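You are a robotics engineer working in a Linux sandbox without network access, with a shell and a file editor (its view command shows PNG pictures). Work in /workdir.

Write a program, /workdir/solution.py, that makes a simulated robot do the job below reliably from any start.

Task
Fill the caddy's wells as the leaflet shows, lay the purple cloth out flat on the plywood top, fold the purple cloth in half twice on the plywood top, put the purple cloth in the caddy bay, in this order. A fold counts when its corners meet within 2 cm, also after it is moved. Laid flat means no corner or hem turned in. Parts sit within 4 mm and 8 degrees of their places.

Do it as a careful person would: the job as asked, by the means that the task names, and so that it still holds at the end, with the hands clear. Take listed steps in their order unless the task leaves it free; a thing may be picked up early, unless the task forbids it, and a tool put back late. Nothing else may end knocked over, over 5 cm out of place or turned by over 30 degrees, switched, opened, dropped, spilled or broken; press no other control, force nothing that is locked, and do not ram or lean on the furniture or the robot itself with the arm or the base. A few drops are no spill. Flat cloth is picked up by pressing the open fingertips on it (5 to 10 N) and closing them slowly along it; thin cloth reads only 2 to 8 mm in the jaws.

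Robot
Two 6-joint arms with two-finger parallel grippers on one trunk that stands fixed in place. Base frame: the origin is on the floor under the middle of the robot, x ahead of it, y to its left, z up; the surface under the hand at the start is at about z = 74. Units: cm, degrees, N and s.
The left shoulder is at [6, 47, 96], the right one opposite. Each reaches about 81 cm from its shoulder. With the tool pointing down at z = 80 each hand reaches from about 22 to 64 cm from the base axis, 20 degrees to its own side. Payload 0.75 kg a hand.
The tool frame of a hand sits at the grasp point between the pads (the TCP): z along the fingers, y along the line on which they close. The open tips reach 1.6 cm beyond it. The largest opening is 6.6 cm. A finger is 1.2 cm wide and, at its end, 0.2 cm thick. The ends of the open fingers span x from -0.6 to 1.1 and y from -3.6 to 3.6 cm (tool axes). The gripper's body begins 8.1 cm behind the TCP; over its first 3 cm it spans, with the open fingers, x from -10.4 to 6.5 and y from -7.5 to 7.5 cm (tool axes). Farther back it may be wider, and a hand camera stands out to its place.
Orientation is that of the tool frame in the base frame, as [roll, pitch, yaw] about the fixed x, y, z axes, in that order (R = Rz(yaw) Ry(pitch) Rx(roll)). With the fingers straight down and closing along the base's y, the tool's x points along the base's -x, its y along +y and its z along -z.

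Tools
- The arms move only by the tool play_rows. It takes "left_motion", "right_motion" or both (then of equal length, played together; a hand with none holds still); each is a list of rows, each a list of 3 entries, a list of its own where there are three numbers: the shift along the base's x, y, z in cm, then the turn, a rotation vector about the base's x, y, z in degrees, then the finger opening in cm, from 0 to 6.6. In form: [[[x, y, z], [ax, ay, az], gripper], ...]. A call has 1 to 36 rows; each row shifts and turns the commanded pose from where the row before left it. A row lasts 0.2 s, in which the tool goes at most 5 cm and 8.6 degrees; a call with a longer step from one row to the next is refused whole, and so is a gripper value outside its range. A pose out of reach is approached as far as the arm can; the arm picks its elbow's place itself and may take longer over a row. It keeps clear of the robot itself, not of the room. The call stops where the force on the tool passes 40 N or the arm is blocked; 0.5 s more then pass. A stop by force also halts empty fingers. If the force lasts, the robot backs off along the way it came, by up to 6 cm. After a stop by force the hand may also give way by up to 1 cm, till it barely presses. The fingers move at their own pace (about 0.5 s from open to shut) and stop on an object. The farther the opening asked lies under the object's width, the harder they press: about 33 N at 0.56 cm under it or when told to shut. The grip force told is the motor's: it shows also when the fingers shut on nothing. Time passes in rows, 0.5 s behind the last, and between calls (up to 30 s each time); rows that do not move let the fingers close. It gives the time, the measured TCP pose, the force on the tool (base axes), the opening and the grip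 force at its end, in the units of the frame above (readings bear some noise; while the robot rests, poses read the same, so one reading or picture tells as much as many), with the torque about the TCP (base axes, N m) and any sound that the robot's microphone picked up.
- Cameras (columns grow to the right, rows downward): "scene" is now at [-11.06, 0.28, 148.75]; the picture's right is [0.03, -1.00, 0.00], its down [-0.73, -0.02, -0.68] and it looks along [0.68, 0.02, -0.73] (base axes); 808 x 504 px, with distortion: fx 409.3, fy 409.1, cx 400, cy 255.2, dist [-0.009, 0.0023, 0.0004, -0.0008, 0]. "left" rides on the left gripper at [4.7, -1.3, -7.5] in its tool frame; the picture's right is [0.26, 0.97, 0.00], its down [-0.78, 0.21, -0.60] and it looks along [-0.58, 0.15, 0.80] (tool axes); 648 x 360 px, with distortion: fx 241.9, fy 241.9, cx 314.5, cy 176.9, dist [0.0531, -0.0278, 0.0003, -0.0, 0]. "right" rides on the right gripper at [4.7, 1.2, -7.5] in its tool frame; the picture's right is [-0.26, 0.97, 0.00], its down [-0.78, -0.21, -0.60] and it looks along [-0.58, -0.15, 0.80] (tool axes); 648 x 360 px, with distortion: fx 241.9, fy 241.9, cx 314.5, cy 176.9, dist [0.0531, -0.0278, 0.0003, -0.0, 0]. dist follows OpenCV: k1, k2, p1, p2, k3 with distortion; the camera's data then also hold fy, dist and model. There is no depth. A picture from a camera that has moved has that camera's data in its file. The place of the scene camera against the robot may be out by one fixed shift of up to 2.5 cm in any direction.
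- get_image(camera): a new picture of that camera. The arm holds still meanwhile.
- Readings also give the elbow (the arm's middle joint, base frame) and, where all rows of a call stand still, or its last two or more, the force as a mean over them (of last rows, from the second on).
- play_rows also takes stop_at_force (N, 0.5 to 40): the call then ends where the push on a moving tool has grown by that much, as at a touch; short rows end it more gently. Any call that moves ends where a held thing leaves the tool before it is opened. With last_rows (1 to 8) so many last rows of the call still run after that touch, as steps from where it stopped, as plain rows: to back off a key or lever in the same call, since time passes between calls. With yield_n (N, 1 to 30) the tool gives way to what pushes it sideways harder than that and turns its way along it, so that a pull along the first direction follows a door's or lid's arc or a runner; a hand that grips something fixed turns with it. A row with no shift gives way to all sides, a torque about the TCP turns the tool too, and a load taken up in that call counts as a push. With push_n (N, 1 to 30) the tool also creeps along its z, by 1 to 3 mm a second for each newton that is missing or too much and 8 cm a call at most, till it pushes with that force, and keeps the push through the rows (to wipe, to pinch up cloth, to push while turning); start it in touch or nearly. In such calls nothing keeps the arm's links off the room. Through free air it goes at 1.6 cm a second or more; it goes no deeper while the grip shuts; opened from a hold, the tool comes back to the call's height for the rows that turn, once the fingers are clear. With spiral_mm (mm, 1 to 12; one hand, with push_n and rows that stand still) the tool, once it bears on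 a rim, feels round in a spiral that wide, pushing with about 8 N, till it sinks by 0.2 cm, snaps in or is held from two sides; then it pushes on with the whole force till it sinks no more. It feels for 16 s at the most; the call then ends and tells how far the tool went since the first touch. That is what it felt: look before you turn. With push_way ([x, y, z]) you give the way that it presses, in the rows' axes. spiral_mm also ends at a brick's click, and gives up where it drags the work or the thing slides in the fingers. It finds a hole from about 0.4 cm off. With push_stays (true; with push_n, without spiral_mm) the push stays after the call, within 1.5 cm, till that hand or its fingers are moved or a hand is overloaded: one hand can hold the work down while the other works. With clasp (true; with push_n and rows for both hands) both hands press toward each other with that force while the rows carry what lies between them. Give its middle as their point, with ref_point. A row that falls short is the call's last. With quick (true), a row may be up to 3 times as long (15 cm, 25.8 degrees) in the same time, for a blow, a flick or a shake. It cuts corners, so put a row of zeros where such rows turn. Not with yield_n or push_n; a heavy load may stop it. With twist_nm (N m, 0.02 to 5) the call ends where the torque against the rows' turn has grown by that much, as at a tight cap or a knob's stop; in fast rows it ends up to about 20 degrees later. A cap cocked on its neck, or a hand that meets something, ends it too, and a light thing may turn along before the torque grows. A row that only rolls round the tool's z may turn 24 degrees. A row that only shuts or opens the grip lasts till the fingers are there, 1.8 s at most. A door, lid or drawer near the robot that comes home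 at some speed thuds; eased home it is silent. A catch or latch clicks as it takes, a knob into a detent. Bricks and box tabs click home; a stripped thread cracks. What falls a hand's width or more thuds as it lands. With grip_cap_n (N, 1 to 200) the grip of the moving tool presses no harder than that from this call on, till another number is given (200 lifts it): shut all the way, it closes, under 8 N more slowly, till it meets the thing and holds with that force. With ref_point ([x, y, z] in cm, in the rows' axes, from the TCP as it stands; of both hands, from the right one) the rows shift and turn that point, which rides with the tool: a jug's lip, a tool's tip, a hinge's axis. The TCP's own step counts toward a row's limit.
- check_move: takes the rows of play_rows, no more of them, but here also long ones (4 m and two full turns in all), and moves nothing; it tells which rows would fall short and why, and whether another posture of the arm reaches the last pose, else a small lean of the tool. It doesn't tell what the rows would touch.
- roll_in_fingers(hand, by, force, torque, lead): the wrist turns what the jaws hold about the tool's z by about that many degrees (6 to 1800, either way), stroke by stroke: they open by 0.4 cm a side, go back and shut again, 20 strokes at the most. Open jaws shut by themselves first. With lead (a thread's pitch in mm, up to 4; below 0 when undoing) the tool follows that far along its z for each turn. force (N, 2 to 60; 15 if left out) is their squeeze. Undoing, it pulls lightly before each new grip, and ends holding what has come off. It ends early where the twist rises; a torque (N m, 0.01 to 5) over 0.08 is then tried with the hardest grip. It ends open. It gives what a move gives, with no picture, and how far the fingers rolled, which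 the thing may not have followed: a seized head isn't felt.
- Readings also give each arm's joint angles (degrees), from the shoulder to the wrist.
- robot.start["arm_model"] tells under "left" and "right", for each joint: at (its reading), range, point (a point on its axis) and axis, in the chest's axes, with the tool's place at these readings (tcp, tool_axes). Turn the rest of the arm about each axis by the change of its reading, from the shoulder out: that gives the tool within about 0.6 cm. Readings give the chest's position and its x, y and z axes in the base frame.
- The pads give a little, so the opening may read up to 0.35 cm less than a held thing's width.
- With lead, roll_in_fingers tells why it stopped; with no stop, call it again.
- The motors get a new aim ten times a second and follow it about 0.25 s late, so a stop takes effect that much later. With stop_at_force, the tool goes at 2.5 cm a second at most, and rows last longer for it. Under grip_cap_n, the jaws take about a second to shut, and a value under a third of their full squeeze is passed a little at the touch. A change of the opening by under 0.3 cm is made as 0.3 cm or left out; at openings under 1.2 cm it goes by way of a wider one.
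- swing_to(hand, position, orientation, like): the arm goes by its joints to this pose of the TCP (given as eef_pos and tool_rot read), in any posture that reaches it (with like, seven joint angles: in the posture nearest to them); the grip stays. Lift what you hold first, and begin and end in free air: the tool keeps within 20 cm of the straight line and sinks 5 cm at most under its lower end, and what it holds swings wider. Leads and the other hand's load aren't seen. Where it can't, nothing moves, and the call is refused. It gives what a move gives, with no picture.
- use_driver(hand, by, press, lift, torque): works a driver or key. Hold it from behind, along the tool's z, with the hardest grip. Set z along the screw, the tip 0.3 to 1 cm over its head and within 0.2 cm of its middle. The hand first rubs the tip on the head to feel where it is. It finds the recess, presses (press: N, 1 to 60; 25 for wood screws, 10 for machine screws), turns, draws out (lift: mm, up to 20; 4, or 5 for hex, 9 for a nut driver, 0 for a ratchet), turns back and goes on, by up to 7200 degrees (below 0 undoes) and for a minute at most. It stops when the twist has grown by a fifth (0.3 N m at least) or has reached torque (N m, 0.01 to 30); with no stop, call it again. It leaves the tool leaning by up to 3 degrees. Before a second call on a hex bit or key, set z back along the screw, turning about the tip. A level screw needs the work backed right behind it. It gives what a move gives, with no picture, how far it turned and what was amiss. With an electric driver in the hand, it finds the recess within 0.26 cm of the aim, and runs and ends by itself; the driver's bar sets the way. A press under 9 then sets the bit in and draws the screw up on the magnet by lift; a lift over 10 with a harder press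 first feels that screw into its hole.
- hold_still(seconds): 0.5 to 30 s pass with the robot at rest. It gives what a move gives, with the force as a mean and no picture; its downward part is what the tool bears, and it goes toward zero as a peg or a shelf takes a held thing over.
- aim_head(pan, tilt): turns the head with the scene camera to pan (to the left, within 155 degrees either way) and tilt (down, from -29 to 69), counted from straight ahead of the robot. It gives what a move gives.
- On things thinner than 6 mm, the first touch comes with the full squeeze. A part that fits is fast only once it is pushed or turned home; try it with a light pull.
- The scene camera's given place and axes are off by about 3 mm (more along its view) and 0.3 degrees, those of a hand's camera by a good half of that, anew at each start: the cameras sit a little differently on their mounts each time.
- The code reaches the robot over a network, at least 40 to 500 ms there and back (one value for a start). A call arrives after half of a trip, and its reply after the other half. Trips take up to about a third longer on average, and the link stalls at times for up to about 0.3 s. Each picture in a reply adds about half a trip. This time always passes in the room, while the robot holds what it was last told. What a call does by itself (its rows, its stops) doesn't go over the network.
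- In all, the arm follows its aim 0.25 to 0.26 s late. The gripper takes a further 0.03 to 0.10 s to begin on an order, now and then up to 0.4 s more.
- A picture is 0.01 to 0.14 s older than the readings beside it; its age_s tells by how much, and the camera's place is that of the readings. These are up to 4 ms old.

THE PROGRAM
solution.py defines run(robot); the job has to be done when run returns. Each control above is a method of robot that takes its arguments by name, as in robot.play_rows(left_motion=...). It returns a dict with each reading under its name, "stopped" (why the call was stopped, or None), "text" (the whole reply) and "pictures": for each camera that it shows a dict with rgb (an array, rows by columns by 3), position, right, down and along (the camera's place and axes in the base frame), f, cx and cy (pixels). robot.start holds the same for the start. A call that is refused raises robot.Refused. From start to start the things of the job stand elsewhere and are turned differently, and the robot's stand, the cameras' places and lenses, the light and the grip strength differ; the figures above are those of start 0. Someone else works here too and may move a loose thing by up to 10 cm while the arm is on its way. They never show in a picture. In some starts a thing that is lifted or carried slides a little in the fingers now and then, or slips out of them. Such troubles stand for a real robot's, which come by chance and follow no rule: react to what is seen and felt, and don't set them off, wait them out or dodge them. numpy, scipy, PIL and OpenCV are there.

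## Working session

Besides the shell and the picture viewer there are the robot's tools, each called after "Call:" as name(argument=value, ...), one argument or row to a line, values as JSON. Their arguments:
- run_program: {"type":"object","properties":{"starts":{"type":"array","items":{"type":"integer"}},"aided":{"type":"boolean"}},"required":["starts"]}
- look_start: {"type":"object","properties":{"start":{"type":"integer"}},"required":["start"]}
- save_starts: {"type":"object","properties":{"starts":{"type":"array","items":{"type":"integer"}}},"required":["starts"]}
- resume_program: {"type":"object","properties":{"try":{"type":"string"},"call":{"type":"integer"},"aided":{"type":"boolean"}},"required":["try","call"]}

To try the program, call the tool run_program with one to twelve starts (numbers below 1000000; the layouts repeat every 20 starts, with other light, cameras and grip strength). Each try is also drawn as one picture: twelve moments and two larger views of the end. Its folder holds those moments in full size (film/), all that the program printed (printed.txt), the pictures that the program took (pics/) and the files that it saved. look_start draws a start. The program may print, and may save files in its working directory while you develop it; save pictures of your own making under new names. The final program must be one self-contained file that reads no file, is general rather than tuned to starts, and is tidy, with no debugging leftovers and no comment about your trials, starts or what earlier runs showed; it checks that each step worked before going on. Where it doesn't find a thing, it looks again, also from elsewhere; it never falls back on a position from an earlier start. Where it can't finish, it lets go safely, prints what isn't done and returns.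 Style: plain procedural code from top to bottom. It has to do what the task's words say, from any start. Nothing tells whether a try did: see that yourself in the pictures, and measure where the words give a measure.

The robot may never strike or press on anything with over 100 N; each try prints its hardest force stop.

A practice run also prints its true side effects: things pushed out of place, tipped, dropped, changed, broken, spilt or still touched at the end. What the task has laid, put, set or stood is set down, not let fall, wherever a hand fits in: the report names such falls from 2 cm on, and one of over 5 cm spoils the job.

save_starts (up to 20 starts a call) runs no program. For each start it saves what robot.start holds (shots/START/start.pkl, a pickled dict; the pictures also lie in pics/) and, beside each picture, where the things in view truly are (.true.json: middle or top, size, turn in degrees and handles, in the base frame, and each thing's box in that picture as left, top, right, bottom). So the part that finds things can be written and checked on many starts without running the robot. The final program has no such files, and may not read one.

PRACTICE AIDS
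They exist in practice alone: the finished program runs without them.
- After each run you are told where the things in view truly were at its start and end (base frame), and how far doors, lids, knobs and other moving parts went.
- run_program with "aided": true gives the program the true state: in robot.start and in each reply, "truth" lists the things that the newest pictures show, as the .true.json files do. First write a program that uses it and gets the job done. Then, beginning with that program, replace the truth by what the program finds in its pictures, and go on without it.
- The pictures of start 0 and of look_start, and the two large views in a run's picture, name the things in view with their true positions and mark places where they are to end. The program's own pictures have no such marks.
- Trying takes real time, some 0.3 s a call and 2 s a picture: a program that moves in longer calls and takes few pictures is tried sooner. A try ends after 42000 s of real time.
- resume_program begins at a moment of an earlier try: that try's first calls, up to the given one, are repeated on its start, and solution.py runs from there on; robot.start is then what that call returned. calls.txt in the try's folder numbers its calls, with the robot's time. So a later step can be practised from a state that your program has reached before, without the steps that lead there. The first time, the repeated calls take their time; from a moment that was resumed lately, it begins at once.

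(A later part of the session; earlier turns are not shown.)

```bash
cd /workdir; cat src/clothsee.py exp_common.py exp_common2.py
```

```text
# -------------------------------------------------------- seeing the cloth

CLOTH_SIDE = 30.0


def neutral_of(cam):
    """The camera's colour cast, read from the grey things in the picture."""
    values = tints(cam, 0)[::3, ::3].reshape(-1, 2)
    neutral = np.zeros(2)
    for width in (0.2, 0.12, 0.08):
        near = values[np.linalg.norm(values - neutral, axis=1) < width]
        if len(near) > 100:
            neutral = np.median(near, 0)
    return neutral.astype(np.float32)


def purple_mask(cam):
    """The pixels of the largest purple thing in the picture."""
    red, blue = np.moveaxis(tints(cam, neutral_of(cam)), 2, 0)
    loose = cv2.morphologyEx(((blue > 0.08) & (red > 0.03)).astype(np.uint8), cv2.MORPH_OPEN, np.ones((2, 2), np.uint8))
    loose = np.roll(loose, (-1, -1), (0, 1)) | loose
    loose &= ((blue > 0.08) & (red > 0.03))
    count, labels = cv2.connectedComponents(cv2.morphologyEx(loose, cv2.MORPH_CLOSE, np.ones((3, 3), np.uint8)))
    sure = np.bincount(labels[(blue > 0.3) & (red > 0.14) & (red < blue + 0.15)], minlength=count)
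    sure[0] = 0
    return ndimage.binary_fill_holes((sure > max(40, 0.15 * sure.max()))[labels]).astype(np.uint8)


def outline_of(cam, z):
    """The cloth's outline on the level plane z: points 0.25 cm apart, anticlockwise; None if it isn't in view."""
    smooth = cv2.GaussianBlur(cv2.resize(purple_mask(cam) * 255, None, fx=3, fy=3, interpolation=cv2.INTER_LINEAR), (0, 0), 1.2)
    contours, _ = cv2.findContours((smooth > 110).astype(np.uint8), cv2.RETR_EXTERNAL, cv2.CHAIN_APPROX_NONE)
    if not contours:
        return None
    points = on_plane(cam, (max(contours, key=cv2.contourArea)[:, 0] - 1) / 3, z)[:, :2]
    if cv2.contourArea(points.astype(np.float32), True) < 0:
        points = points[::-1]
    points = ndimage.gaussian_filter1d(points, 1.5, axis=0, mode="wrap")
    along = np.r_[0, np.cumsum(np.linalg.norm(np.roll(points, -1, 0) - points, axis=1))]
    steps = np.arange(0, along[-1], 0.25)
    return np.stack([np.interp(steps, along[:-1], points[:, k], period=along[-1]) for k in (0, 1)], 1)


def area_of(outline):
    return cv2.contourArea(outline.astype(np.float32))


def middle_of(outline):
    moments = cv2.moments(outline.astype(np.float32))
    return np.array([moments["m10"], moments["m01"]]) / max(moments["m00"], 1e-6)


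def tips_of(outline, arm=3.5, bluntest=142):
    """The outline's outward corners: place, opening angle and the direction into the cloth."""
    span = int(arm / 0.25)
    ahead, behind = np.roll(outline, -span, 0) - outline, np.roll(outline, span, 0) - outline
    angle = np.degrees(np.arctan2(ahead[:, 0] * behind[:, 1] - ahead[:, 1] * behind[:, 0], np.sum(ahead * behind, 1))) % 360
    found = np.flatnonzero((angle == ndimage.minimum_filter1d(angle, span + 1, mode="wrap")) & (angle < bluntest))
    return [{"xy": outline[k], "angle": float(angle[k]), "inward": heading(ahead[k]) + angle[k] / 2, "index": int(k)}
            for k in found]


def fit_square(outline):
    """Where the cloth would lie with its flaps opened: middle, yaw, and the length of outline that runs on its hems."""
    tangent = np.roll(outline, -4, 0) - np.roll(outline, 4, 0)
    tangent /= np.maximum(np.linalg.norm(tangent, axis=1, keepdims=True), 1e-6)
    half = CLOTH_SIDE / 2
    best = (-np.inf,)
    for yaw in np.arange(-45, 45, 1.0):
        points, along = turned(outline, -yaw), np.abs(turned(tangent, -yaw))
        score, middle = 0.0, []
        for axis in (0, 1):
            low, high = points[:, axis].min(), points[:, axis].max()
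            shifts = np.r_[low + half + np.arange(0, 1.6, 0.25), high - half - np.arange(0, 1.6, 0.25), (low + high) / 2]
            beyond = np.abs(points[:, axis] - shifts[:, None]) - half
            merit = 0.25 * np.sum(np.exp(-(beyond / 0.7) ** 2) * (along[:, axis] < 0.3) - np.clip(beyond - 0.8, 0, 3), 1)
            score += merit.max()
            middle.append(shifts[np.argmax(merit)])
        best = max(best, (score, yaw, *middle))
    return turned(best[2:], best[1]), best[1], best[0]


def gaps_of(outline, middle, yaw):
    """The parts of the square that the cloth doesn't cover, deepest first: depth, the deepest point and the fold's middle."""
    cell = 0.2
    count = int(CLOTH_SIDE / cell)
    covered = np.zeros((count, count), np.uint8)
    cv2.fillPoly(covered, [(turned(outline - middle, -yaw)[:, ::-1] / cell + count / 2 - 0.5).round().astype(np.int32)], 1)
    depth = cv2.distanceTransform(1 - covered, cv2.DIST_L2, 5) * cell
    labels, found = ndimage.label(depth > 0.9)
    gaps = []
    for label in range(1, found + 1):
        cells = np.argwhere(labels == label)
        depths = depth[labels == label]
        points = middle + turned((cells + 0.5 - count / 2) * cell, yaw)
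        gaps.append({"depth": float(depths.max()), "far": points[np.argmax(depths)], "area": len(cells) * cell ** 2,
                     "middle": np.average(points, 0, depths)})
    return sorted(gaps, key=lambda gap: -gap["depth"])

H = 'left'


def true_corners(job):
    return np.array(job['robot'].truth['purple cloth']['own_corners']) + job['shift']


def see(job, tag):
    move(job, H, [leaning(job, H, np.array([33.0, 58, 106]), job.get('az', 0))], step=4.8, turn=8)
    o = outline_of(scene_look(job), job['table'] + 0.3)
    if o is None:
        park(job, H); o = outline_of(scene_look(job), job['table'] + 0.3)
    if o is None: return None
    t = job['robot'].truth['purple cloth']; c = true_corners(job)
    note('SEE', tag, 'open', t['lies_open'], 'area', area_of(o) / CLOTH_SIDE ** 2, 'top', t['top_z'], c.round(1), 'sides', np.linalg.norm(c - np.roll(c, 1, 0), axis=1).round(1))
    return o


def pose_cost(job, xy, rot):
    pos = at_height(xy, job['table']) - rot @ TIP
    q = joints_at(job, H, pos, rot)
    mount = pos + rot @ np.array([-14, 0, -11.0])
    return 0.05 * abs(q[5]) + 20 * max(0, 3 - joint_margin(q)) + 8 * max(0, 23 - mount[0]) + 8 * max(0, 79 - mount[2])


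def pinch_rot(job, xy, ridge, slack=(0, 15, -15, 30, -30, 50, -50, 70, -70)):
    best = (np.inf,)
    for tilt in (0, 8, -8, 16, -16, 24, -24, 32):
        for off in slack:
            for flip in (0, 180):
                rot = tool_rot(ridge + off + flip, tilt)
                cost = abs(tilt) + 0.5 * abs(off) + pose_cost(job, xy, rot)
                if cost < best[0]:
                    best = (cost, rot, wrap(ridge + off + flip))
    return best[1], best[2]


def hand_outline(job, xy, rot):
    pos = at_height(xy, job['table']) + rot @ np.array([1.5, 0, -12.0])
    move(job, H, [(pos, rot)], grip=FULL_OPEN, step=4.8, turn=8, rest=1)
    cam = hand_look(job, H)
    o = outline_of(cam, job['table'] + 0.3)
    if o is None:
        return None, None
    cam['hidden'] = cv2.dilate(cam['hidden'], np.ones((7, 7), np.uint8))
    ok = visible(cam, project(cam, np.c_[o, np.full(len(o), job['table'] + 0.3)]))
    return o, ndimage.minimum_filter1d(ok, 9, mode='wrap')


def closer_tip(job, tip):
    o, ok = hand_outline(job, tip['xy'], pinch_rot(job, tip['xy'], tip['inward'])[0])
    good = [] if o is None else [(np.linalg.norm(k['xy'] - tip['xy']) + abs(wrap(k['inward'] - tip['inward'])) / 20 + k['angle'] / 50, k['index'], k) for k in tips_of(o, 3, 150) if ok[k['index']]]
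    if not good or min(good)[0] > 12:
        note('no closer tip'); return tip
    note('closer', min(good)[2]['xy'] - tip['xy'])
    return min(good)[2]


def closer_edge(job, xy, inward, rot):
    o, ok = hand_outline(job, xy, rot)
    if o is None: return xy
    rel = turned(o - xy, -inward)
    near = ok & (np.abs(rel[:, 1]) < 1.0) & (np.abs(rel[:, 0]) < 4)
    if not near.any(): note('no closer edge'); return xy
    note('closer edge', np.median(rel[near, 0]))
    return xy + direction(inward) * np.median(rel[near, 0])


def held(job, xy, height, az):
    pos, rot = leaning(job, H, at_height(xy, job['table'] + height + 1.5), az)
    return leaning(job, H, at_height(xy, job['table'] + height) - rot @ TIP, az)


def carry(job, poses, **options):
    for _ in range(3):
        if not move(job, H, poses, **options) or job[H]['opening'] < 0.08:
            break
        here = tool_pose(job, H)[0]
        k = int(np.argmin([np.linalg.norm(p[0] - here) for p in poses]))
        poses = poses[min(k + (k + 1 < len(poses) and np.linalg.norm(poses[k + 1][0] - here) < np.linalg.norm(poses[k + 1][0] - poses[k][0])), len(poses) - 1):]
    note('carried', job[H]['opening'])
    return job[H]['opening'] > 0.08


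def let_go(job, back, opening=3.5):
    set_grip(job, H, opening, 1)
    pos, rot = aimed_pose(job, H)
    move(job, H, [(pos + at_height(direction(back) * 1.5, 2.5), rot), (pos + at_height(direction(back) * 2, 11), rot)])
    job['az'] = float(np.clip(heading(-rot[:, 0]), -100, 100))


def pinch(job, xy_for, rot, openings):
    for attempt, opening in enumerate(openings):
        xy = xy_for(opening)
        pos = at_height(xy, job['table']) - rot @ TIP
        pos[2] += abs(rot[2, 0]) * 0.5
        move(job, H, [(pos + (4 if attempt == 0 else 1.8) * UP, rot), (pos + 0.2 * UP, rot)], grip=opening, step=2.5)
        t0 = job['time']
        play(job, H, still_rows(opening, 2) + [(np.zeros(3), np.zeros(3), g) for g in np.linspace(opening, 0, 6)[1:]] + still_rows(0, 1), push_n=6, push_way=[0, 0, -1])
        if job[H]['grip'] > 0 or job[H]['opening'] > 1.2: set_grip(job, H, 0, 1)
        note('pinch', attempt, 'from', opening, xy, 'pressed', tool_pose(job, H)[0] - pos, 'opening', job[H]['opening'], 'dt', job['time'] - t0)
        if job[H]['opening'] > 0.08:
            return xy
        move(job, H, [(pos + 1.8 * UP, rot)])
        set_grip(job, H, FULL_OPEN, 1)
    move(job, H, [(pos + 9 * UP, rot)], grip=FULL_OPEN)
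    return None


def bay_of(job):
    return job['caddy']['pos'][:2] - [6.4, 0]


def hand_free(job, xy):
    bay = bay_of(job)
    leaflet = np.linalg.norm(np.maximum([bay[0] + 28 - xy[0], xy[1] - bay[1] - 32], 0))
    return (xy[0] >= max(29, bay[0] - 11) and 25 < np.linalg.norm(xy - SHOULDER[H][:2]) < 68 and bay[1] + 17 < xy[1] < bay[1] + 71 and leaflet > 5)


def outside(job, o):
    x, y = (o - bay_of(job)).T
    return np.max([np.maximum(-13.6, 21 - bay_of(job)[0]) - x, y - 74, np.minimum(11 - y, 23 - x), np.minimum(x - 31, 32 - y)])


def room(job, o, xy, way, need):
    limit = max(outside(job, o) + 0.3, 1.0)
    free = [d for d in np.arange(0, need + 0.1, 1.0) if hand_free(job, xy + direction(way) * d) and outside(job, o + direction(way) * d) <= limit]
    return max(free, default=0.0)




def tc(job):
    return true_corners(job)[:, :2]


def tip_of(job, hand):
    pos, rot = tool_pose(job, hand)
    return pos + rot @ TIP


def peek(job, tag, hands=(), scene=False):
    for hand in hands: hand_look(job, hand)
    if scene or not hands: scene_look(job)
    note('PEEK', tag, 'L', tip_of(job, 'left').round(1), job['left']['opening'], 'R', tip_of(job, 'right').round(1), job['right']['opening'], true_corners(job).round(1))


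def tip_at(job, hand, xy, height, az):
    """Pose with the fingertips at this place, leaning outward as little as possible."""
    tip = at_height(xy, job['table'] + height)
    outward = at_height(unit(tip[:2] - SHOULDER[hand][:2]), 0)
    best = (-np.inf, None)
    for lean in list(range(0, 88, 3)) + [-8, -16]:
        rot = rot_vec(np.cross(outward, UP) * lean) @ tool_rot(az)
        pos = tip - rot @ TIP
        q = joints_at(job, hand, pos, rot)
        margin = min(joint_margin(q), 0.6 * (q[2] - 0))
        if margin > 1:
            return pos, rot
        best = max(best, (margin, lean, pos, rot), key=lambda choice: choice[0])
    note('tip_at short', hand, tip, az, best[:2])
    return best[2:]


def scoop_plan(job, hand, corner, inward, opening, prefer):
    """Closing direction and the inner fingertip's place for a pinch at a corner."""
    best = (np.inf,)
    hems = np.array([direction(inward + 45), direction(inward - 45)])
    for off in range(-75, 76, 5):
        u = direction(inward + off)
        along = hems @ u
        k = int(np.argmax(along))
        co = np.zeros(2)
        co[k] = (opening - 0.4) * along[k]
        co[1 - k] = max(1.0, (opening - 0.4) * along[1 - k])
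        inner = corner + co @ hems
        for side in (90, -90):
            az = wrap(inward + off + side)
            for tilt in range(-32, 33, 4):
                rot = tool_rot(az, tilt)
                cost = abs(tilt) * 0.5 + abs(wrap(inward + off - prefer)) * 0.2
                if cost > best[0]: continue
                for xy in (inner, inner - u * opening / 2):
                    pos = at_height(xy, job['table']) - rot @ TIP
                    q = joints_at(job, hand, pos, rot)
                    mount = pos + rot @ np.array([-14, 0, -11.0])
                    cost += 0.03 * abs(q[5]) + 10 * max(0, 3 - joint_margin(q)) + 4 * max(0, 23 - mount[0]) + 4 * max(0, 79 - mount[2])
                if cost < best[0]:
                    best = (cost, u, inner, rot, az, tilt, co[::-1])
    note('scoop plan', hand, best[0], 'u', heading(best[1]), 'inner', best[2], 'az', best[4], 'tilt', best[5], 'co', best[6])
    return best[1:]


def scoop(job, hand, corner, inward, opening, prefer, anchored=1.0):
    u, inner, rot, az, tilt, co = scoop_plan(job, hand, corner, inward, opening, prefer)
    pos = at_height(inner - u * opening / 2, job['table'] + abs(rot[2, 0]) * 0.5) - rot @ TIP
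    here = aimed_pose(job, hand)
    move(job, hand, [tip_at(job, hand, inner, 14, az), (pos - rot[:, 2] * 4 + UP, rot)], grip=opening, step=4.5, turn=8)
    move(job, hand, [(pos + 0.2 * UP, rot)], grip=opening, step=2.5, rest=1)
    peek(job, 'down', [hand])
    shift = at_height(u * anchored * opening / 2 / 5, 0)
    play(job, hand, still_rows(opening, 2) + [(shift, np.zeros(3), g) for g in np.linspace(opening, 0, 6)[1:]] + still_rows(0, 1), push_n=6, push_way=[0, 0, -1])
    if job[hand]['grip'] > 0 or job[hand]['opening'] > 1.2: set_grip(job, hand, 0, 1)
    peek(job, 'pinched', [hand])
    return {'co': co, 'az': az, 'inward': inward}


def pair(job, grips, hem, right_corner, height, slack=0.6):
    """Poses for both hands with the hem along this heading and the right corner here; co = (across the hem, along it)."""
    along, across = direction(hem), direction(hem - 90)
    r, l = grips['right'], grips['left']
    xr = right_corner + across * r['co'][0] + along * (r['co'][1] + slack / 2)
    xl = right_corner + across * l['co'][1] + along * (29.6 - l['co'][0] - slack / 2)
    return {'right': tip_at(job, 'right', xr, height, wrap(r['az'] + hem - 45 - r['inward'])),
            'left': tip_at(job, 'left', xl, height, wrap(l['az'] + hem - 135 - l['inward']))}


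def go(job, pairs, **options):
    stopped = move_together(job, {h: [p[h] for p in pairs] for h in HANDS}, **options)
    note('go', [[round(joint_margin(joints_at(job, h, *p[h]))) for p in pairs] for h in HANDS], job['left']['opening'], job['right']['opening'], stopped)


def release(job, opening):
    play_together(job, {h: still_rows(opening, 2) for h in HANDS})
    peek(job, 'opened', HANDS)
    paths = {}
    for h in HANDS:
        pos, rot = aimed_pose(job, h)
        paths[h] = [(pos - rot[:, 2] * 3 + UP, rot), (pos - rot[:, 2] * 11 + 2 * UP, rot)]
    move_together(job, paths, step=3, rest=1)
    play_together(job, {h: still_rows(FULL_OPEN, 1) for h in HANDS})
    peek(job, 'released', HANDS, True)


def take_pair(job, a, b):
    c = tc(job)
    hem = heading(c[b] - c[a])
    grips = {'right': scoop(job, 'right', c[a], hem - 45, 4.6, hem - 60)}
    c = tc(job)
    grips['left'] = scoop(job, 'left', c[b], hem - 135, 4.6, hem - 120)
    return grips, hem, tip_of(job, 'right')[:2] - direction(hem - 90) * grips['right']['co'][0] - direction(hem) * grips['right']['co'][1]


def slide(job, xy, end):
    rot, az = pinch_rot(job, xy, heading(end - xy))
    a, b = held(job, xy, 0.3, az), held(job, end, 0.3, az)
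    move(job, H, [(a[0] + 8 * UP, a[1])], grip=0, step=4.5)
    move(job, H, [(a[0] + 3 * UP, a[1]), a], grip=0, step=2.5)
    move(job, H, [a, a, b], step=2.2, rest=1, push_n=6, push_way=[0, 0, -1])
    pos, rot = tool_pose(job, H)
    move(job, H, [(pos + 10 * UP, rot)])
```

```bash
cd /workdir; cat exp_common3.py exp_common4.py exp_common5.py exp_f7.py exp_f8.py
```

```text
def level_pinch(job, hand, xy, closing, slack=(0,)):
    best = (np.inf,)
    for off in slack:
        for side in ((90, -90) if hand == 'left' else (-90,)):
            az = wrap(closing + off + side)
            for tilt in range(-32, 33, 4):
                rot = tool_rot(az, tilt)
                pos = at_height(xy, job['table'] + abs(rot[2, 0]) * 0.5) - rot @ TIP
                q = joints_at(job, hand, pos, rot)
                mount = pos + rot @ np.array([-14, 0, -11.0])
                cost = 0.5 * abs(tilt) + abs(off) + 0.03 * abs(q[5]) + 10 * max(0, 4 - joint_margin(q)) + 4 * max(0, 23 - mount[0]) + 4 * max(0, 79 - mount[2])
                if cost < best[0]:
                    best = (cost, pos, rot, az, tilt)
    note('level pinch', hand, xy, best[0], best[3:])
    return best[1:4]


def pinch_at(job, poses, opening, force):
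    move_together(job, {h: [(p - r[:, 2] * 9 + UP, r), (p - r[:, 2] * 3 + UP, r)] for h, (p, r, _) in poses.items()}, {h: opening for h in poses}, step=4.5, turn=8)
    move_together(job, {h: [(p + 0.2 * UP, r)] for h, (p, r, _) in poses.items()}, step=2.5, rest=1)
    peek(job, 'down', list(poses))
    z = np.zeros(3)
    play_together(job, {h: still_rows(opening, 2) + [(z, z, g) for g in np.linspace(opening, 0, 7)[1:]] + still_rows(0, 1) for h in poses}, push_n=force, push_way=[0, 0, -1])
    note(job['text'][:300])
    peek(job, 'pinched', list(poses))


def leave(job, hands, way, opening=3.0):
    play_together(job, {h: still_rows(opening, 2) for h in hands})
    peek(job, 'opened', hands)
    paths = {}
    for h in hands:
        pos, rot = aimed_pose(job, h)
        paths[h] = [(pos + at_height(direction(way) * 2, 1.5), rot), (pos + at_height(direction(way) * 4, 4), rot), (pos + at_height(direction(way) * 4, 2) - rot[:, 2] * 10, rot)]
    move_together(job, paths, step=2.5, rest=1)
    play_together(job, {h: still_rows(FULL_OPEN, 1) for h in hands})
    peek(job, 'released', hands, True)




HOLDS = [direction(45 + 90 * k) * 18.0 for k in range(4)] + [direction(90 * k) * 12.6 for k in range(4)]


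def dragged(middle, yaw, hold, shift):
    """Where a flat cloth gets to when its point hold is drawn along shift."""
    arm = turned(hold, yaw)
    length, reach = np.linalg.norm(shift), np.linalg.norm(arm)
    off = wrap(heading(arm) - heading(shift))
    left = 2 * math.degrees(math.atan(math.tan(math.radians(off) / 2) * math.exp(-length * reach / (reach ** 2 + 11.5 ** 2))))
    yaw += left - off
    return middle + arm + shift - turned(hold, yaw), yaw, abs(off)


def square_up(job, middle, yaw, goal, goal_yaw):
    def allowed(m, y, hold, shift):
        start = m + turned(hold, y)
        if not (hand_free2(job, start) and hand_free2(job, start + shift)): return False
        return all(outside(job, box_corners(*dragged(m, y, hold, shift * s)[:2], (30, 30))) < max(2.0, outside(job, box_corners(m, y, (30, 30))) + 0.5) for s in (0.5, 1))

    def last(m, y):
        best = (np.linalg.norm(m - goal) + 0.6 * abs(wrap(y - goal_yaw, 90)), None)
        for k, hold in enumerate(HOLDS):
            for quarter in (-90, 0, 90):
                shift = goal + turned(hold, y - wrap(y - goal_yaw, 90) + quarter) - m - turned(hold, y)
                m2, y2, off = dragged(m, y, hold, shift)
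                cost = np.linalg.norm(m2 - goal) + 0.6 * abs(wrap(y2 - goal_yaw, 90)) + 1.5 + 0.03 * np.linalg.norm(shift)
                if off < (75 if k < 4 else 25) and cost < best[0] and allowed(m, y, hold, shift):
                    best = (cost, (hold, shift))
        return best
    best = last(middle, yaw)
    for k, hold in enumerate(HOLDS):
        for off in (range(-75, 76, 15) if k < 4 else (-20, 0, 20)):
            for length in (5, 8, 12, 16, 21, 27):
                shift = direction(heading(hold) + yaw + off) * length
                if allowed(middle, yaw, hold, shift):
                    cost = last(*dragged(middle, yaw, hold, shift)[:2])[0] + 1.5 + 0.03 * length
                    if cost < best[0]: best = (cost, (hold, shift))
    return best


def hand_free2(job, xy):
    bay = bay_of(job)
    leaflet = np.linalg.norm(np.maximum([bay[0] + 28 - xy[0], xy[1] - bay[1] - 32], 0))
    return (xy[0] >= max(29, bay[0] - 12) and 25 < np.linalg.norm(xy - SHOULDER[H][:2]) < 68 and bay[1] + 13.5 < xy[1] < bay[1] + 71 and leaflet > 5)


def align(job, goal):
    for _ in range(4):
        o = see(job, 'align')
        middle, yaw, _ = fit_square(o)
        if np.linalg.norm(middle - goal) < 2.5 and abs(wrap(yaw, 90)) < 7: break
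        cost, plan = square_up(job, middle, yaw, goal, 0)
        note('align', middle, yaw, cost, plan and (middle + turned(plan[0], yaw), plan[1], dragged(middle, yaw, *plan)))
        if plan is None: break
        start = middle + turned(plan[0], yaw)
        slide(job, start, start + plan[1])


def ordered(job):
    c = tc(job); m = c.mean(0)
    return [int(np.argmax((c - m) @ direction(a))) for a in (225, 135, 45, -45)]


def spread(job, hands, shifts, opening, force, extra=None):
    z = np.zeros(3)
    play_together(job, {h: still_rows(0, 2) + [(at_height(shifts[h], 0) / 6, z, g) for g in np.linspace(0, opening, 7)[1:]] + still_rows(opening, 1) for h in hands}, push_n=force, push_way=[0, 0, -1])
    peek(job, 'spread', hands)


def rise(job, hands):
    paths = {}
    for h in hands:
        pos, rot = tool_pose(job, h)
        paths[h] = [(pos + 2.5 * UP, rot), (pos + 3 * UP - rot[:, 2] * 9, rot)]
    move_together(job, paths, step=3, rest=1)
    peek(job, 'risen', hands, True)


def fold_pf(job):
    a, b, e, d = ordered(job); c = tc(job)
    r, l = (c[a] + c[d]) / 2, (c[b] + c[e]) / 2
    line = unit(l - r); way = heading(line) + 90
    r, l = r + line * 1.2, l - line * 1.2
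    poses = {'right': level_pinch(job, 'right', r, way), 'left': level_pinch(job, 'left', l, way)}
    pinch_at(job, poses, 6.0, 6)
    r, l = tip_of(job, 'right')[:2], tip_of(job, 'left')[:2]

    def both(s, z):
        return {h: tip_at(job, h, p + direction(way) * s, z, poses[h][2]) for h, p in (('right', r), ('left', l))}
    go(job, [both(0, 7), both(-3, 15)], step=2.5, rest=3)
    peek(job, 'hang', ['left'], True)
    go(job, [both(10, 3), both(12, 2.2)], step=2.0, rest=2)
    peek(job, 'laid', HANDS, True)
    play_together(job, {h: still_rows(2.0, 2) for h in HANDS})
    go(job, [both(13, 3.0), both(15, 4.5), both(15, 12)], step=2.0, rest=1)
    peek(job, 'left', HANDS, True)


def fold_fl(job):
    a, b, e, d = ordered(job); c = tc(job)
    line = unit(c[b] - c[a]); way = heading(line) + 90; back = -direction(way)
    w, flap = 5.6, 2.3
    r, l = c[a] + line * 1.2 + back * (flap + w / 2), c[b] - line * 1.2 + back * (flap + w / 2)
    poses = {'right': level_pinch(job, 'right', r, way), 'left': level_pinch(job, 'left', l, way)}
    pinch_at(job, poses, w, 6)
    r, l = tip_of(job, 'right')[:2], tip_of(job, 'left')[:2]
    free = 29.3 - flap - w

    def both(s, z):
        return {h: tip_at(job, h, p + back * s, z, poses[h][2]) for h, p in (('right', r), ('left', l))}
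    go(job, [both(0, 7), both(-3, free + 3.5)], step=3, rest=3)
    peek(job, 'hang', ['left'], True)
    go(job, [both(16, free - 15.5)], step=2.5, rest=2)
    peek(job, 'half', HANDS, True)
    c = tc(job)
    line = unit(c[e] - c[d]); back = direction(heading(line) - 90)
    r, l = c[d] + line * 1.2, c[e] - line * 1.2
    go(job, [both(flap + w + 2, 5), both(flap + w - 2.5, 3.8), both(flap + w + 0.5, 1.2)], step=1.5, rest=1)
    peek(job, 'over', HANDS)
    spread(job, HANDS, {h: -back * w / 2 for h in HANDS}, w, 4)
    rise(job, HANDS)


def second(job, flipped):
    c = tc(job); order = np.argsort(c[:, 1])
    right, left = c[order[:2]].mean(0), c[order[2:]].mean(0)
    o = job['o']; along = unit(right - left); across = direction(heading(along) + 90)
    across *= np.sign(across @ (middle_of(o) - left))
    w = 6.0
    xy = left + along * 1.1 + across * (2.0 + w / 2)
    poses = {H: level_pinch(job, H, xy, heading(across))}
    pinch_at(job, poses, w, 12)
    az = poses[H][2]; xy = tip_of(job, H)[:2]
    at = lambda s, z: tip_at(job, H, xy + along * s, z, az)
    if not flipped:
        move(job, H, [at(2, 5), at(8, 10), at(14, 11)], step=2, rest=1); peek(job, 'top', [H], True)
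        c = tc(job); right = c[order[:2]].mean(0); xy = right + across * (2.0 + w / 2)
        move(job, H, [at(-8, 8), at(-2.5, 4), at(-1.1, 1.5)], step=2, rest=1); peek(job, 'over', [H], True)
    else:
        move(job, H, [at(2, 8), at(6, 32)], step=3, rest=3); peek(job, 'hang', [H], True)
        move(job, H, [at(26, 12.5)], step=2.5, rest=2); peek(job, 'half', [H], True)
        c = tc(job); right = c[order[:2]].mean(0); xy = right + across * (2.0 + w / 2)
        move(job, H, [at(8, 7), at(3, 3.5), at(1.1, 1.5)], step=2, rest=1); peek(job, 'over', [H], True)
    spread(job, [H], {H: np.zeros(2)}, w, 8)
    rise(job, [H])




def resync(job, hands, gain=1.0):
    for h in hands:
        (pos, rot), (at, turn) = job[h]['aim'], job[h]['read']
        job[h]['aim'] = (pos + gain * (at - pos), rot_vec(gain * vec_rot(turn @ rot.T)) @ rot)


def grip_rows(start, end, count):
    return [(np.array([0, 0, 0.011 * (-1) ** k]), np.zeros(3), g) for k, g in enumerate(np.linspace(start, end, count + 1)[1:])]


def surely(job, motions):
    for _ in range(3):
        stopped = play_together(job, motions)
        if not stopped: break
        motions = {h: still_rows(rows[-1][2], 1) for h, rows in motions.items()}


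def press_pinch(job, poses, opening, depth, far=True):
    if far:
        move_together(job, {h: [(p - r[:, 2] * 9 + UP, r), (p - r[:, 2] * 1.5 + 1.5 * UP, r)] for h, (p, r, _) in poses.items()}, {h: opening for h in poses}, step=4.5, turn=8, rest=3)
    else:
        move_together(job, {h: [(p - r[:, 2] * 1.5 + 1.5 * UP, r)] for h, (p, r, _) in poses.items()}, {h: opening for h in poses}, step=2.5, rest=3)
    note('off', [(tool_pose(job, h)[0] - aimed_pose(job, h)[0]).round(1) for h in poses])
    resync(job, poses, 0.8)
    move_together(job, {h: [(p + 0.8 * UP, r), (p - depth * UP, r)] for h, (p, r, _) in poses.items()}, step=1.0, rest=2)
    c0 = tc(job)
    note('pressed', [((tool_pose(job, h)[0] - poses[h][0]).round(1), job[h]['force']) for h in poses])
    surely(job, {h: grip_rows(opening, 0, 8) + grip_rows(0, 0, 2) for h in poses})
    scene_look(job)
    note('GATHER', depth, (tc(job) - c0).round(1), [(job[h]['opening'], job[h]['force'], (tool_pose(job, h)[0] - poses[h][0]).round(1)) for h in poses])


def travel(job, pairs, **options):
    for _ in range(4):
        stopped = move_together(job, {h: [p[h] for p in pairs] for h in pairs[0]}, **options)
        if not stopped: break
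        h = next(iter(pairs[0])); here = tool_pose(job, h)[0]; pts = [p[h][0] for p in pairs]
        k = int(np.argmin([np.linalg.norm(p - here) for p in pts]))
        pairs = pairs[min(k + (k + 1 < len(pts) and np.linalg.norm(pts[k + 1] - here) < np.linalg.norm(pts[k + 1] - pts[k])), len(pts) - 1):]
    note('travel', [[round(joint_margin(joints_at(job, h, *p[h]))) for p in pairs] for h in pairs[0]], job['left']['opening'], job['right']['opening'], stopped)


def keep_tilt(job, hand, xy, height, rot):
    """Tips at this place with the pinch's orientation, leaning farther outward only as reach demands."""
    tip = at_height(xy, job['table'] + height)
    outward = at_height(unit(tip[:2] - SHOULDER[hand][:2]), 0)
    best = (-np.inf,)
    for lean in sorted(range(-30, 60, 3), key=abs):
        turned_rot = rot_vec(np.cross(outward, UP) * lean) @ rot
        pos = tip - turned_rot @ TIP
        margin = joint_margin(joints_at(job, hand, pos, turned_rot))
        if margin > 2: return pos, turned_rot
        if margin > best[0]: best = (margin, pos, turned_rot)
    return best[1:]


def run(robot):
    robot = _Spy(robot)
    robot.get_image(camera='scene')
    job = resumed(robot)
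    take_readings(job, robot.hold_still(seconds=0.5))
    resync(job, HANDS)
    for trial, depth in enumerate((1.6, 1.0, 1.6)):
        a, b, e, d = ordered(job); c = tc(job)
        r, l = (c[a] + c[d]) / 2, (c[b] + c[e]) / 2
        line = unit(l - r); way = heading(line) + 90
        r, l = r + line * 1.0, l - line * 1.0
        poses = {'right': level_pinch(job, 'right', r, way, (0, -8)), 'left': level_pinch(job, 'left', l, way)}
        poses['right'] = (poses['right'][0] + 0.4 * UP,) + poses['right'][1:]
        press_pinch(job, poses, 6.0, depth, trial == 0)
        if trial < 2:
            c0 = tc(job)
            surely(job, {h: grip_rows(1, 6.0, 6) + grip_rows(6, 6, 2) for h in poses})
            peek(job, 'spread')
    r, l = tip_of(job, 'right')[:2] - line * 0.4, tip_of(job, 'left')[:2] + line * 0.4

    def both(s, z):
        return {h: keep_tilt(job, h, p + direction(way) * s, z, poses[h][1]) for h, p in (('right', r), ('left', l))}
    travel(job, [both(0, 5.5)], step=2, rest=2)
    peek(job, 'tent', HANDS, True)
    travel(job, [both(0, 16), both(-9, 16), both(-7, 11.5)], step=2.5, rest=2)
    peek(job, 'hang', HANDS, True)
    travel(job, [both(1, 9), both(11, 4), both(14, 2.6)], step=2.0, rest=2)
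    peek(job, 'laid', HANDS, True)
    travel(job, [both(14.5, 1.2)], step=2.0, rest=1)
    play_together(job, {h: still_rows(2.0, 2) for h in HANDS})
    travel(job, [both(15, 3.4), both(16, 6), both(16, 10)], step=2.0, rest=1)
    play_together(job, {h: still_rows(6.6, 2) for h in HANDS})
    peek(job, 'left', HANDS, True)
    move(job, 'right', [tip_at(job, 'right', (30, -25), 25, 40)], step=4.8, turn=8)
    job['o'] = see(job, 'fold1')


def gaps(job, tag):
    c = true_corners(job)
    note('GAPS', tag, [round(float(np.linalg.norm(c[i] - c[j])), 1) for i, j in ((0, 3), (1, 2), (0, 1), (2, 3), (0, 2), (1, 3))], c.round(1))


def to_bay(job):
    o = see(job, 'before bay'); gaps(job, 'fold2')
    hand_outline(job, middle_of(o), pinch_rot(job, middle_of(o), 0)[0])
    park(job, 'left')
    bay = bay_of(job); m = middle_of(o)
    edge = o[np.abs(o[:, 0] - m[0]) < 2][:, 1].min()
    xy = np.array([m[0], max(edge + 2.0, bay[1] + 13.6)])
    R = 'right'
    pose = level_pinch(job, R, xy, 180, (0, -8, -16))
    move(job, R, [(pose[0] + [0, -8, 14], pose[1])], step=4.5, turn=8)
    press_pinch(job, {R: (pose[0] + 0.4 * UP,) + pose[1:]}, 6.0, 1.5)
    at = lambda x, y, z: {R: tip_at(job, R, bay + [x, y], z, pose[2])}
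    x0, y0 = xy - bay
    travel(job, [at(x0, y0, 8), at(0, 9, 9), at(0, 2, 7)], step=2, rest=1)
    peek(job, 'over', [R], True)
    travel(job, [at(0, -6.5, 4.5), at(0, -7, 2.0)], step=2, rest=1)
    peek(job, 'in', [R], True)
    surely(job, {R: grip_rows(0.5, 3.5, 3) + grip_rows(3.5, 3.5, 2)})
    travel(job, [at(0, -7, 12)], step=2, rest=1)
    set_grip(job, R, 6.6, 1)
    peek(job, 'left', [R])
    park(job, R)
    peek(job, 'end'); gaps(job, 'bay')


def run(robot):
    robot = _Spy(robot)
    robot.get_image(camera='scene')
    job = resumed(robot)
    take_readings(job, robot.hold_still(seconds=0.5))
    resync(job, HANDS)
    c = tc(job); order = np.argsort(c[:, 1])
    right, left = c[order[:2]].mean(0), c[order[2:]].mean(0)
    along = unit(right - left); across = direction(heading(along) - 90)
    xy = (right + left) / 2 + across * 7.2
    pose = level_pinch(job, H, xy, heading(along))
    press_pinch(job, {H: pose}, 6.0, 1.1)
    at = lambda p, z: {H: keep_tilt(job, H, p, z, pose[1])}
    travel(job, [at(xy, 5.5)], step=2, rest=2)
    peek(job, 'tent', [H], True)
    end = bay_of(job) + [0, 13.0]
    travel(job, [at(xy, 16.5), at(end - along * 26, 16.5), at(end - along * 24, 11.5)], step=2.5, rest=2)
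    peek(job, 'hang', [H], True)
    travel(job, [at(end - along * 14, 9), at(end - along * 4, 4), at(end - along, 2.4), at(end, 1.0)], step=2.0, rest=2)
    peek(job, 'laid', [H], True)
    surely(job, {H: grip_rows(0.5, 2.5, 3) + grip_rows(2.5, 2.5, 2)})
    travel(job, [at(end + along * 0.5, 3.4), at(end + along * 1.5, 6), at(end + along * 1.5, 10)], step=2.0, rest=1)
    to_bay(job)
```

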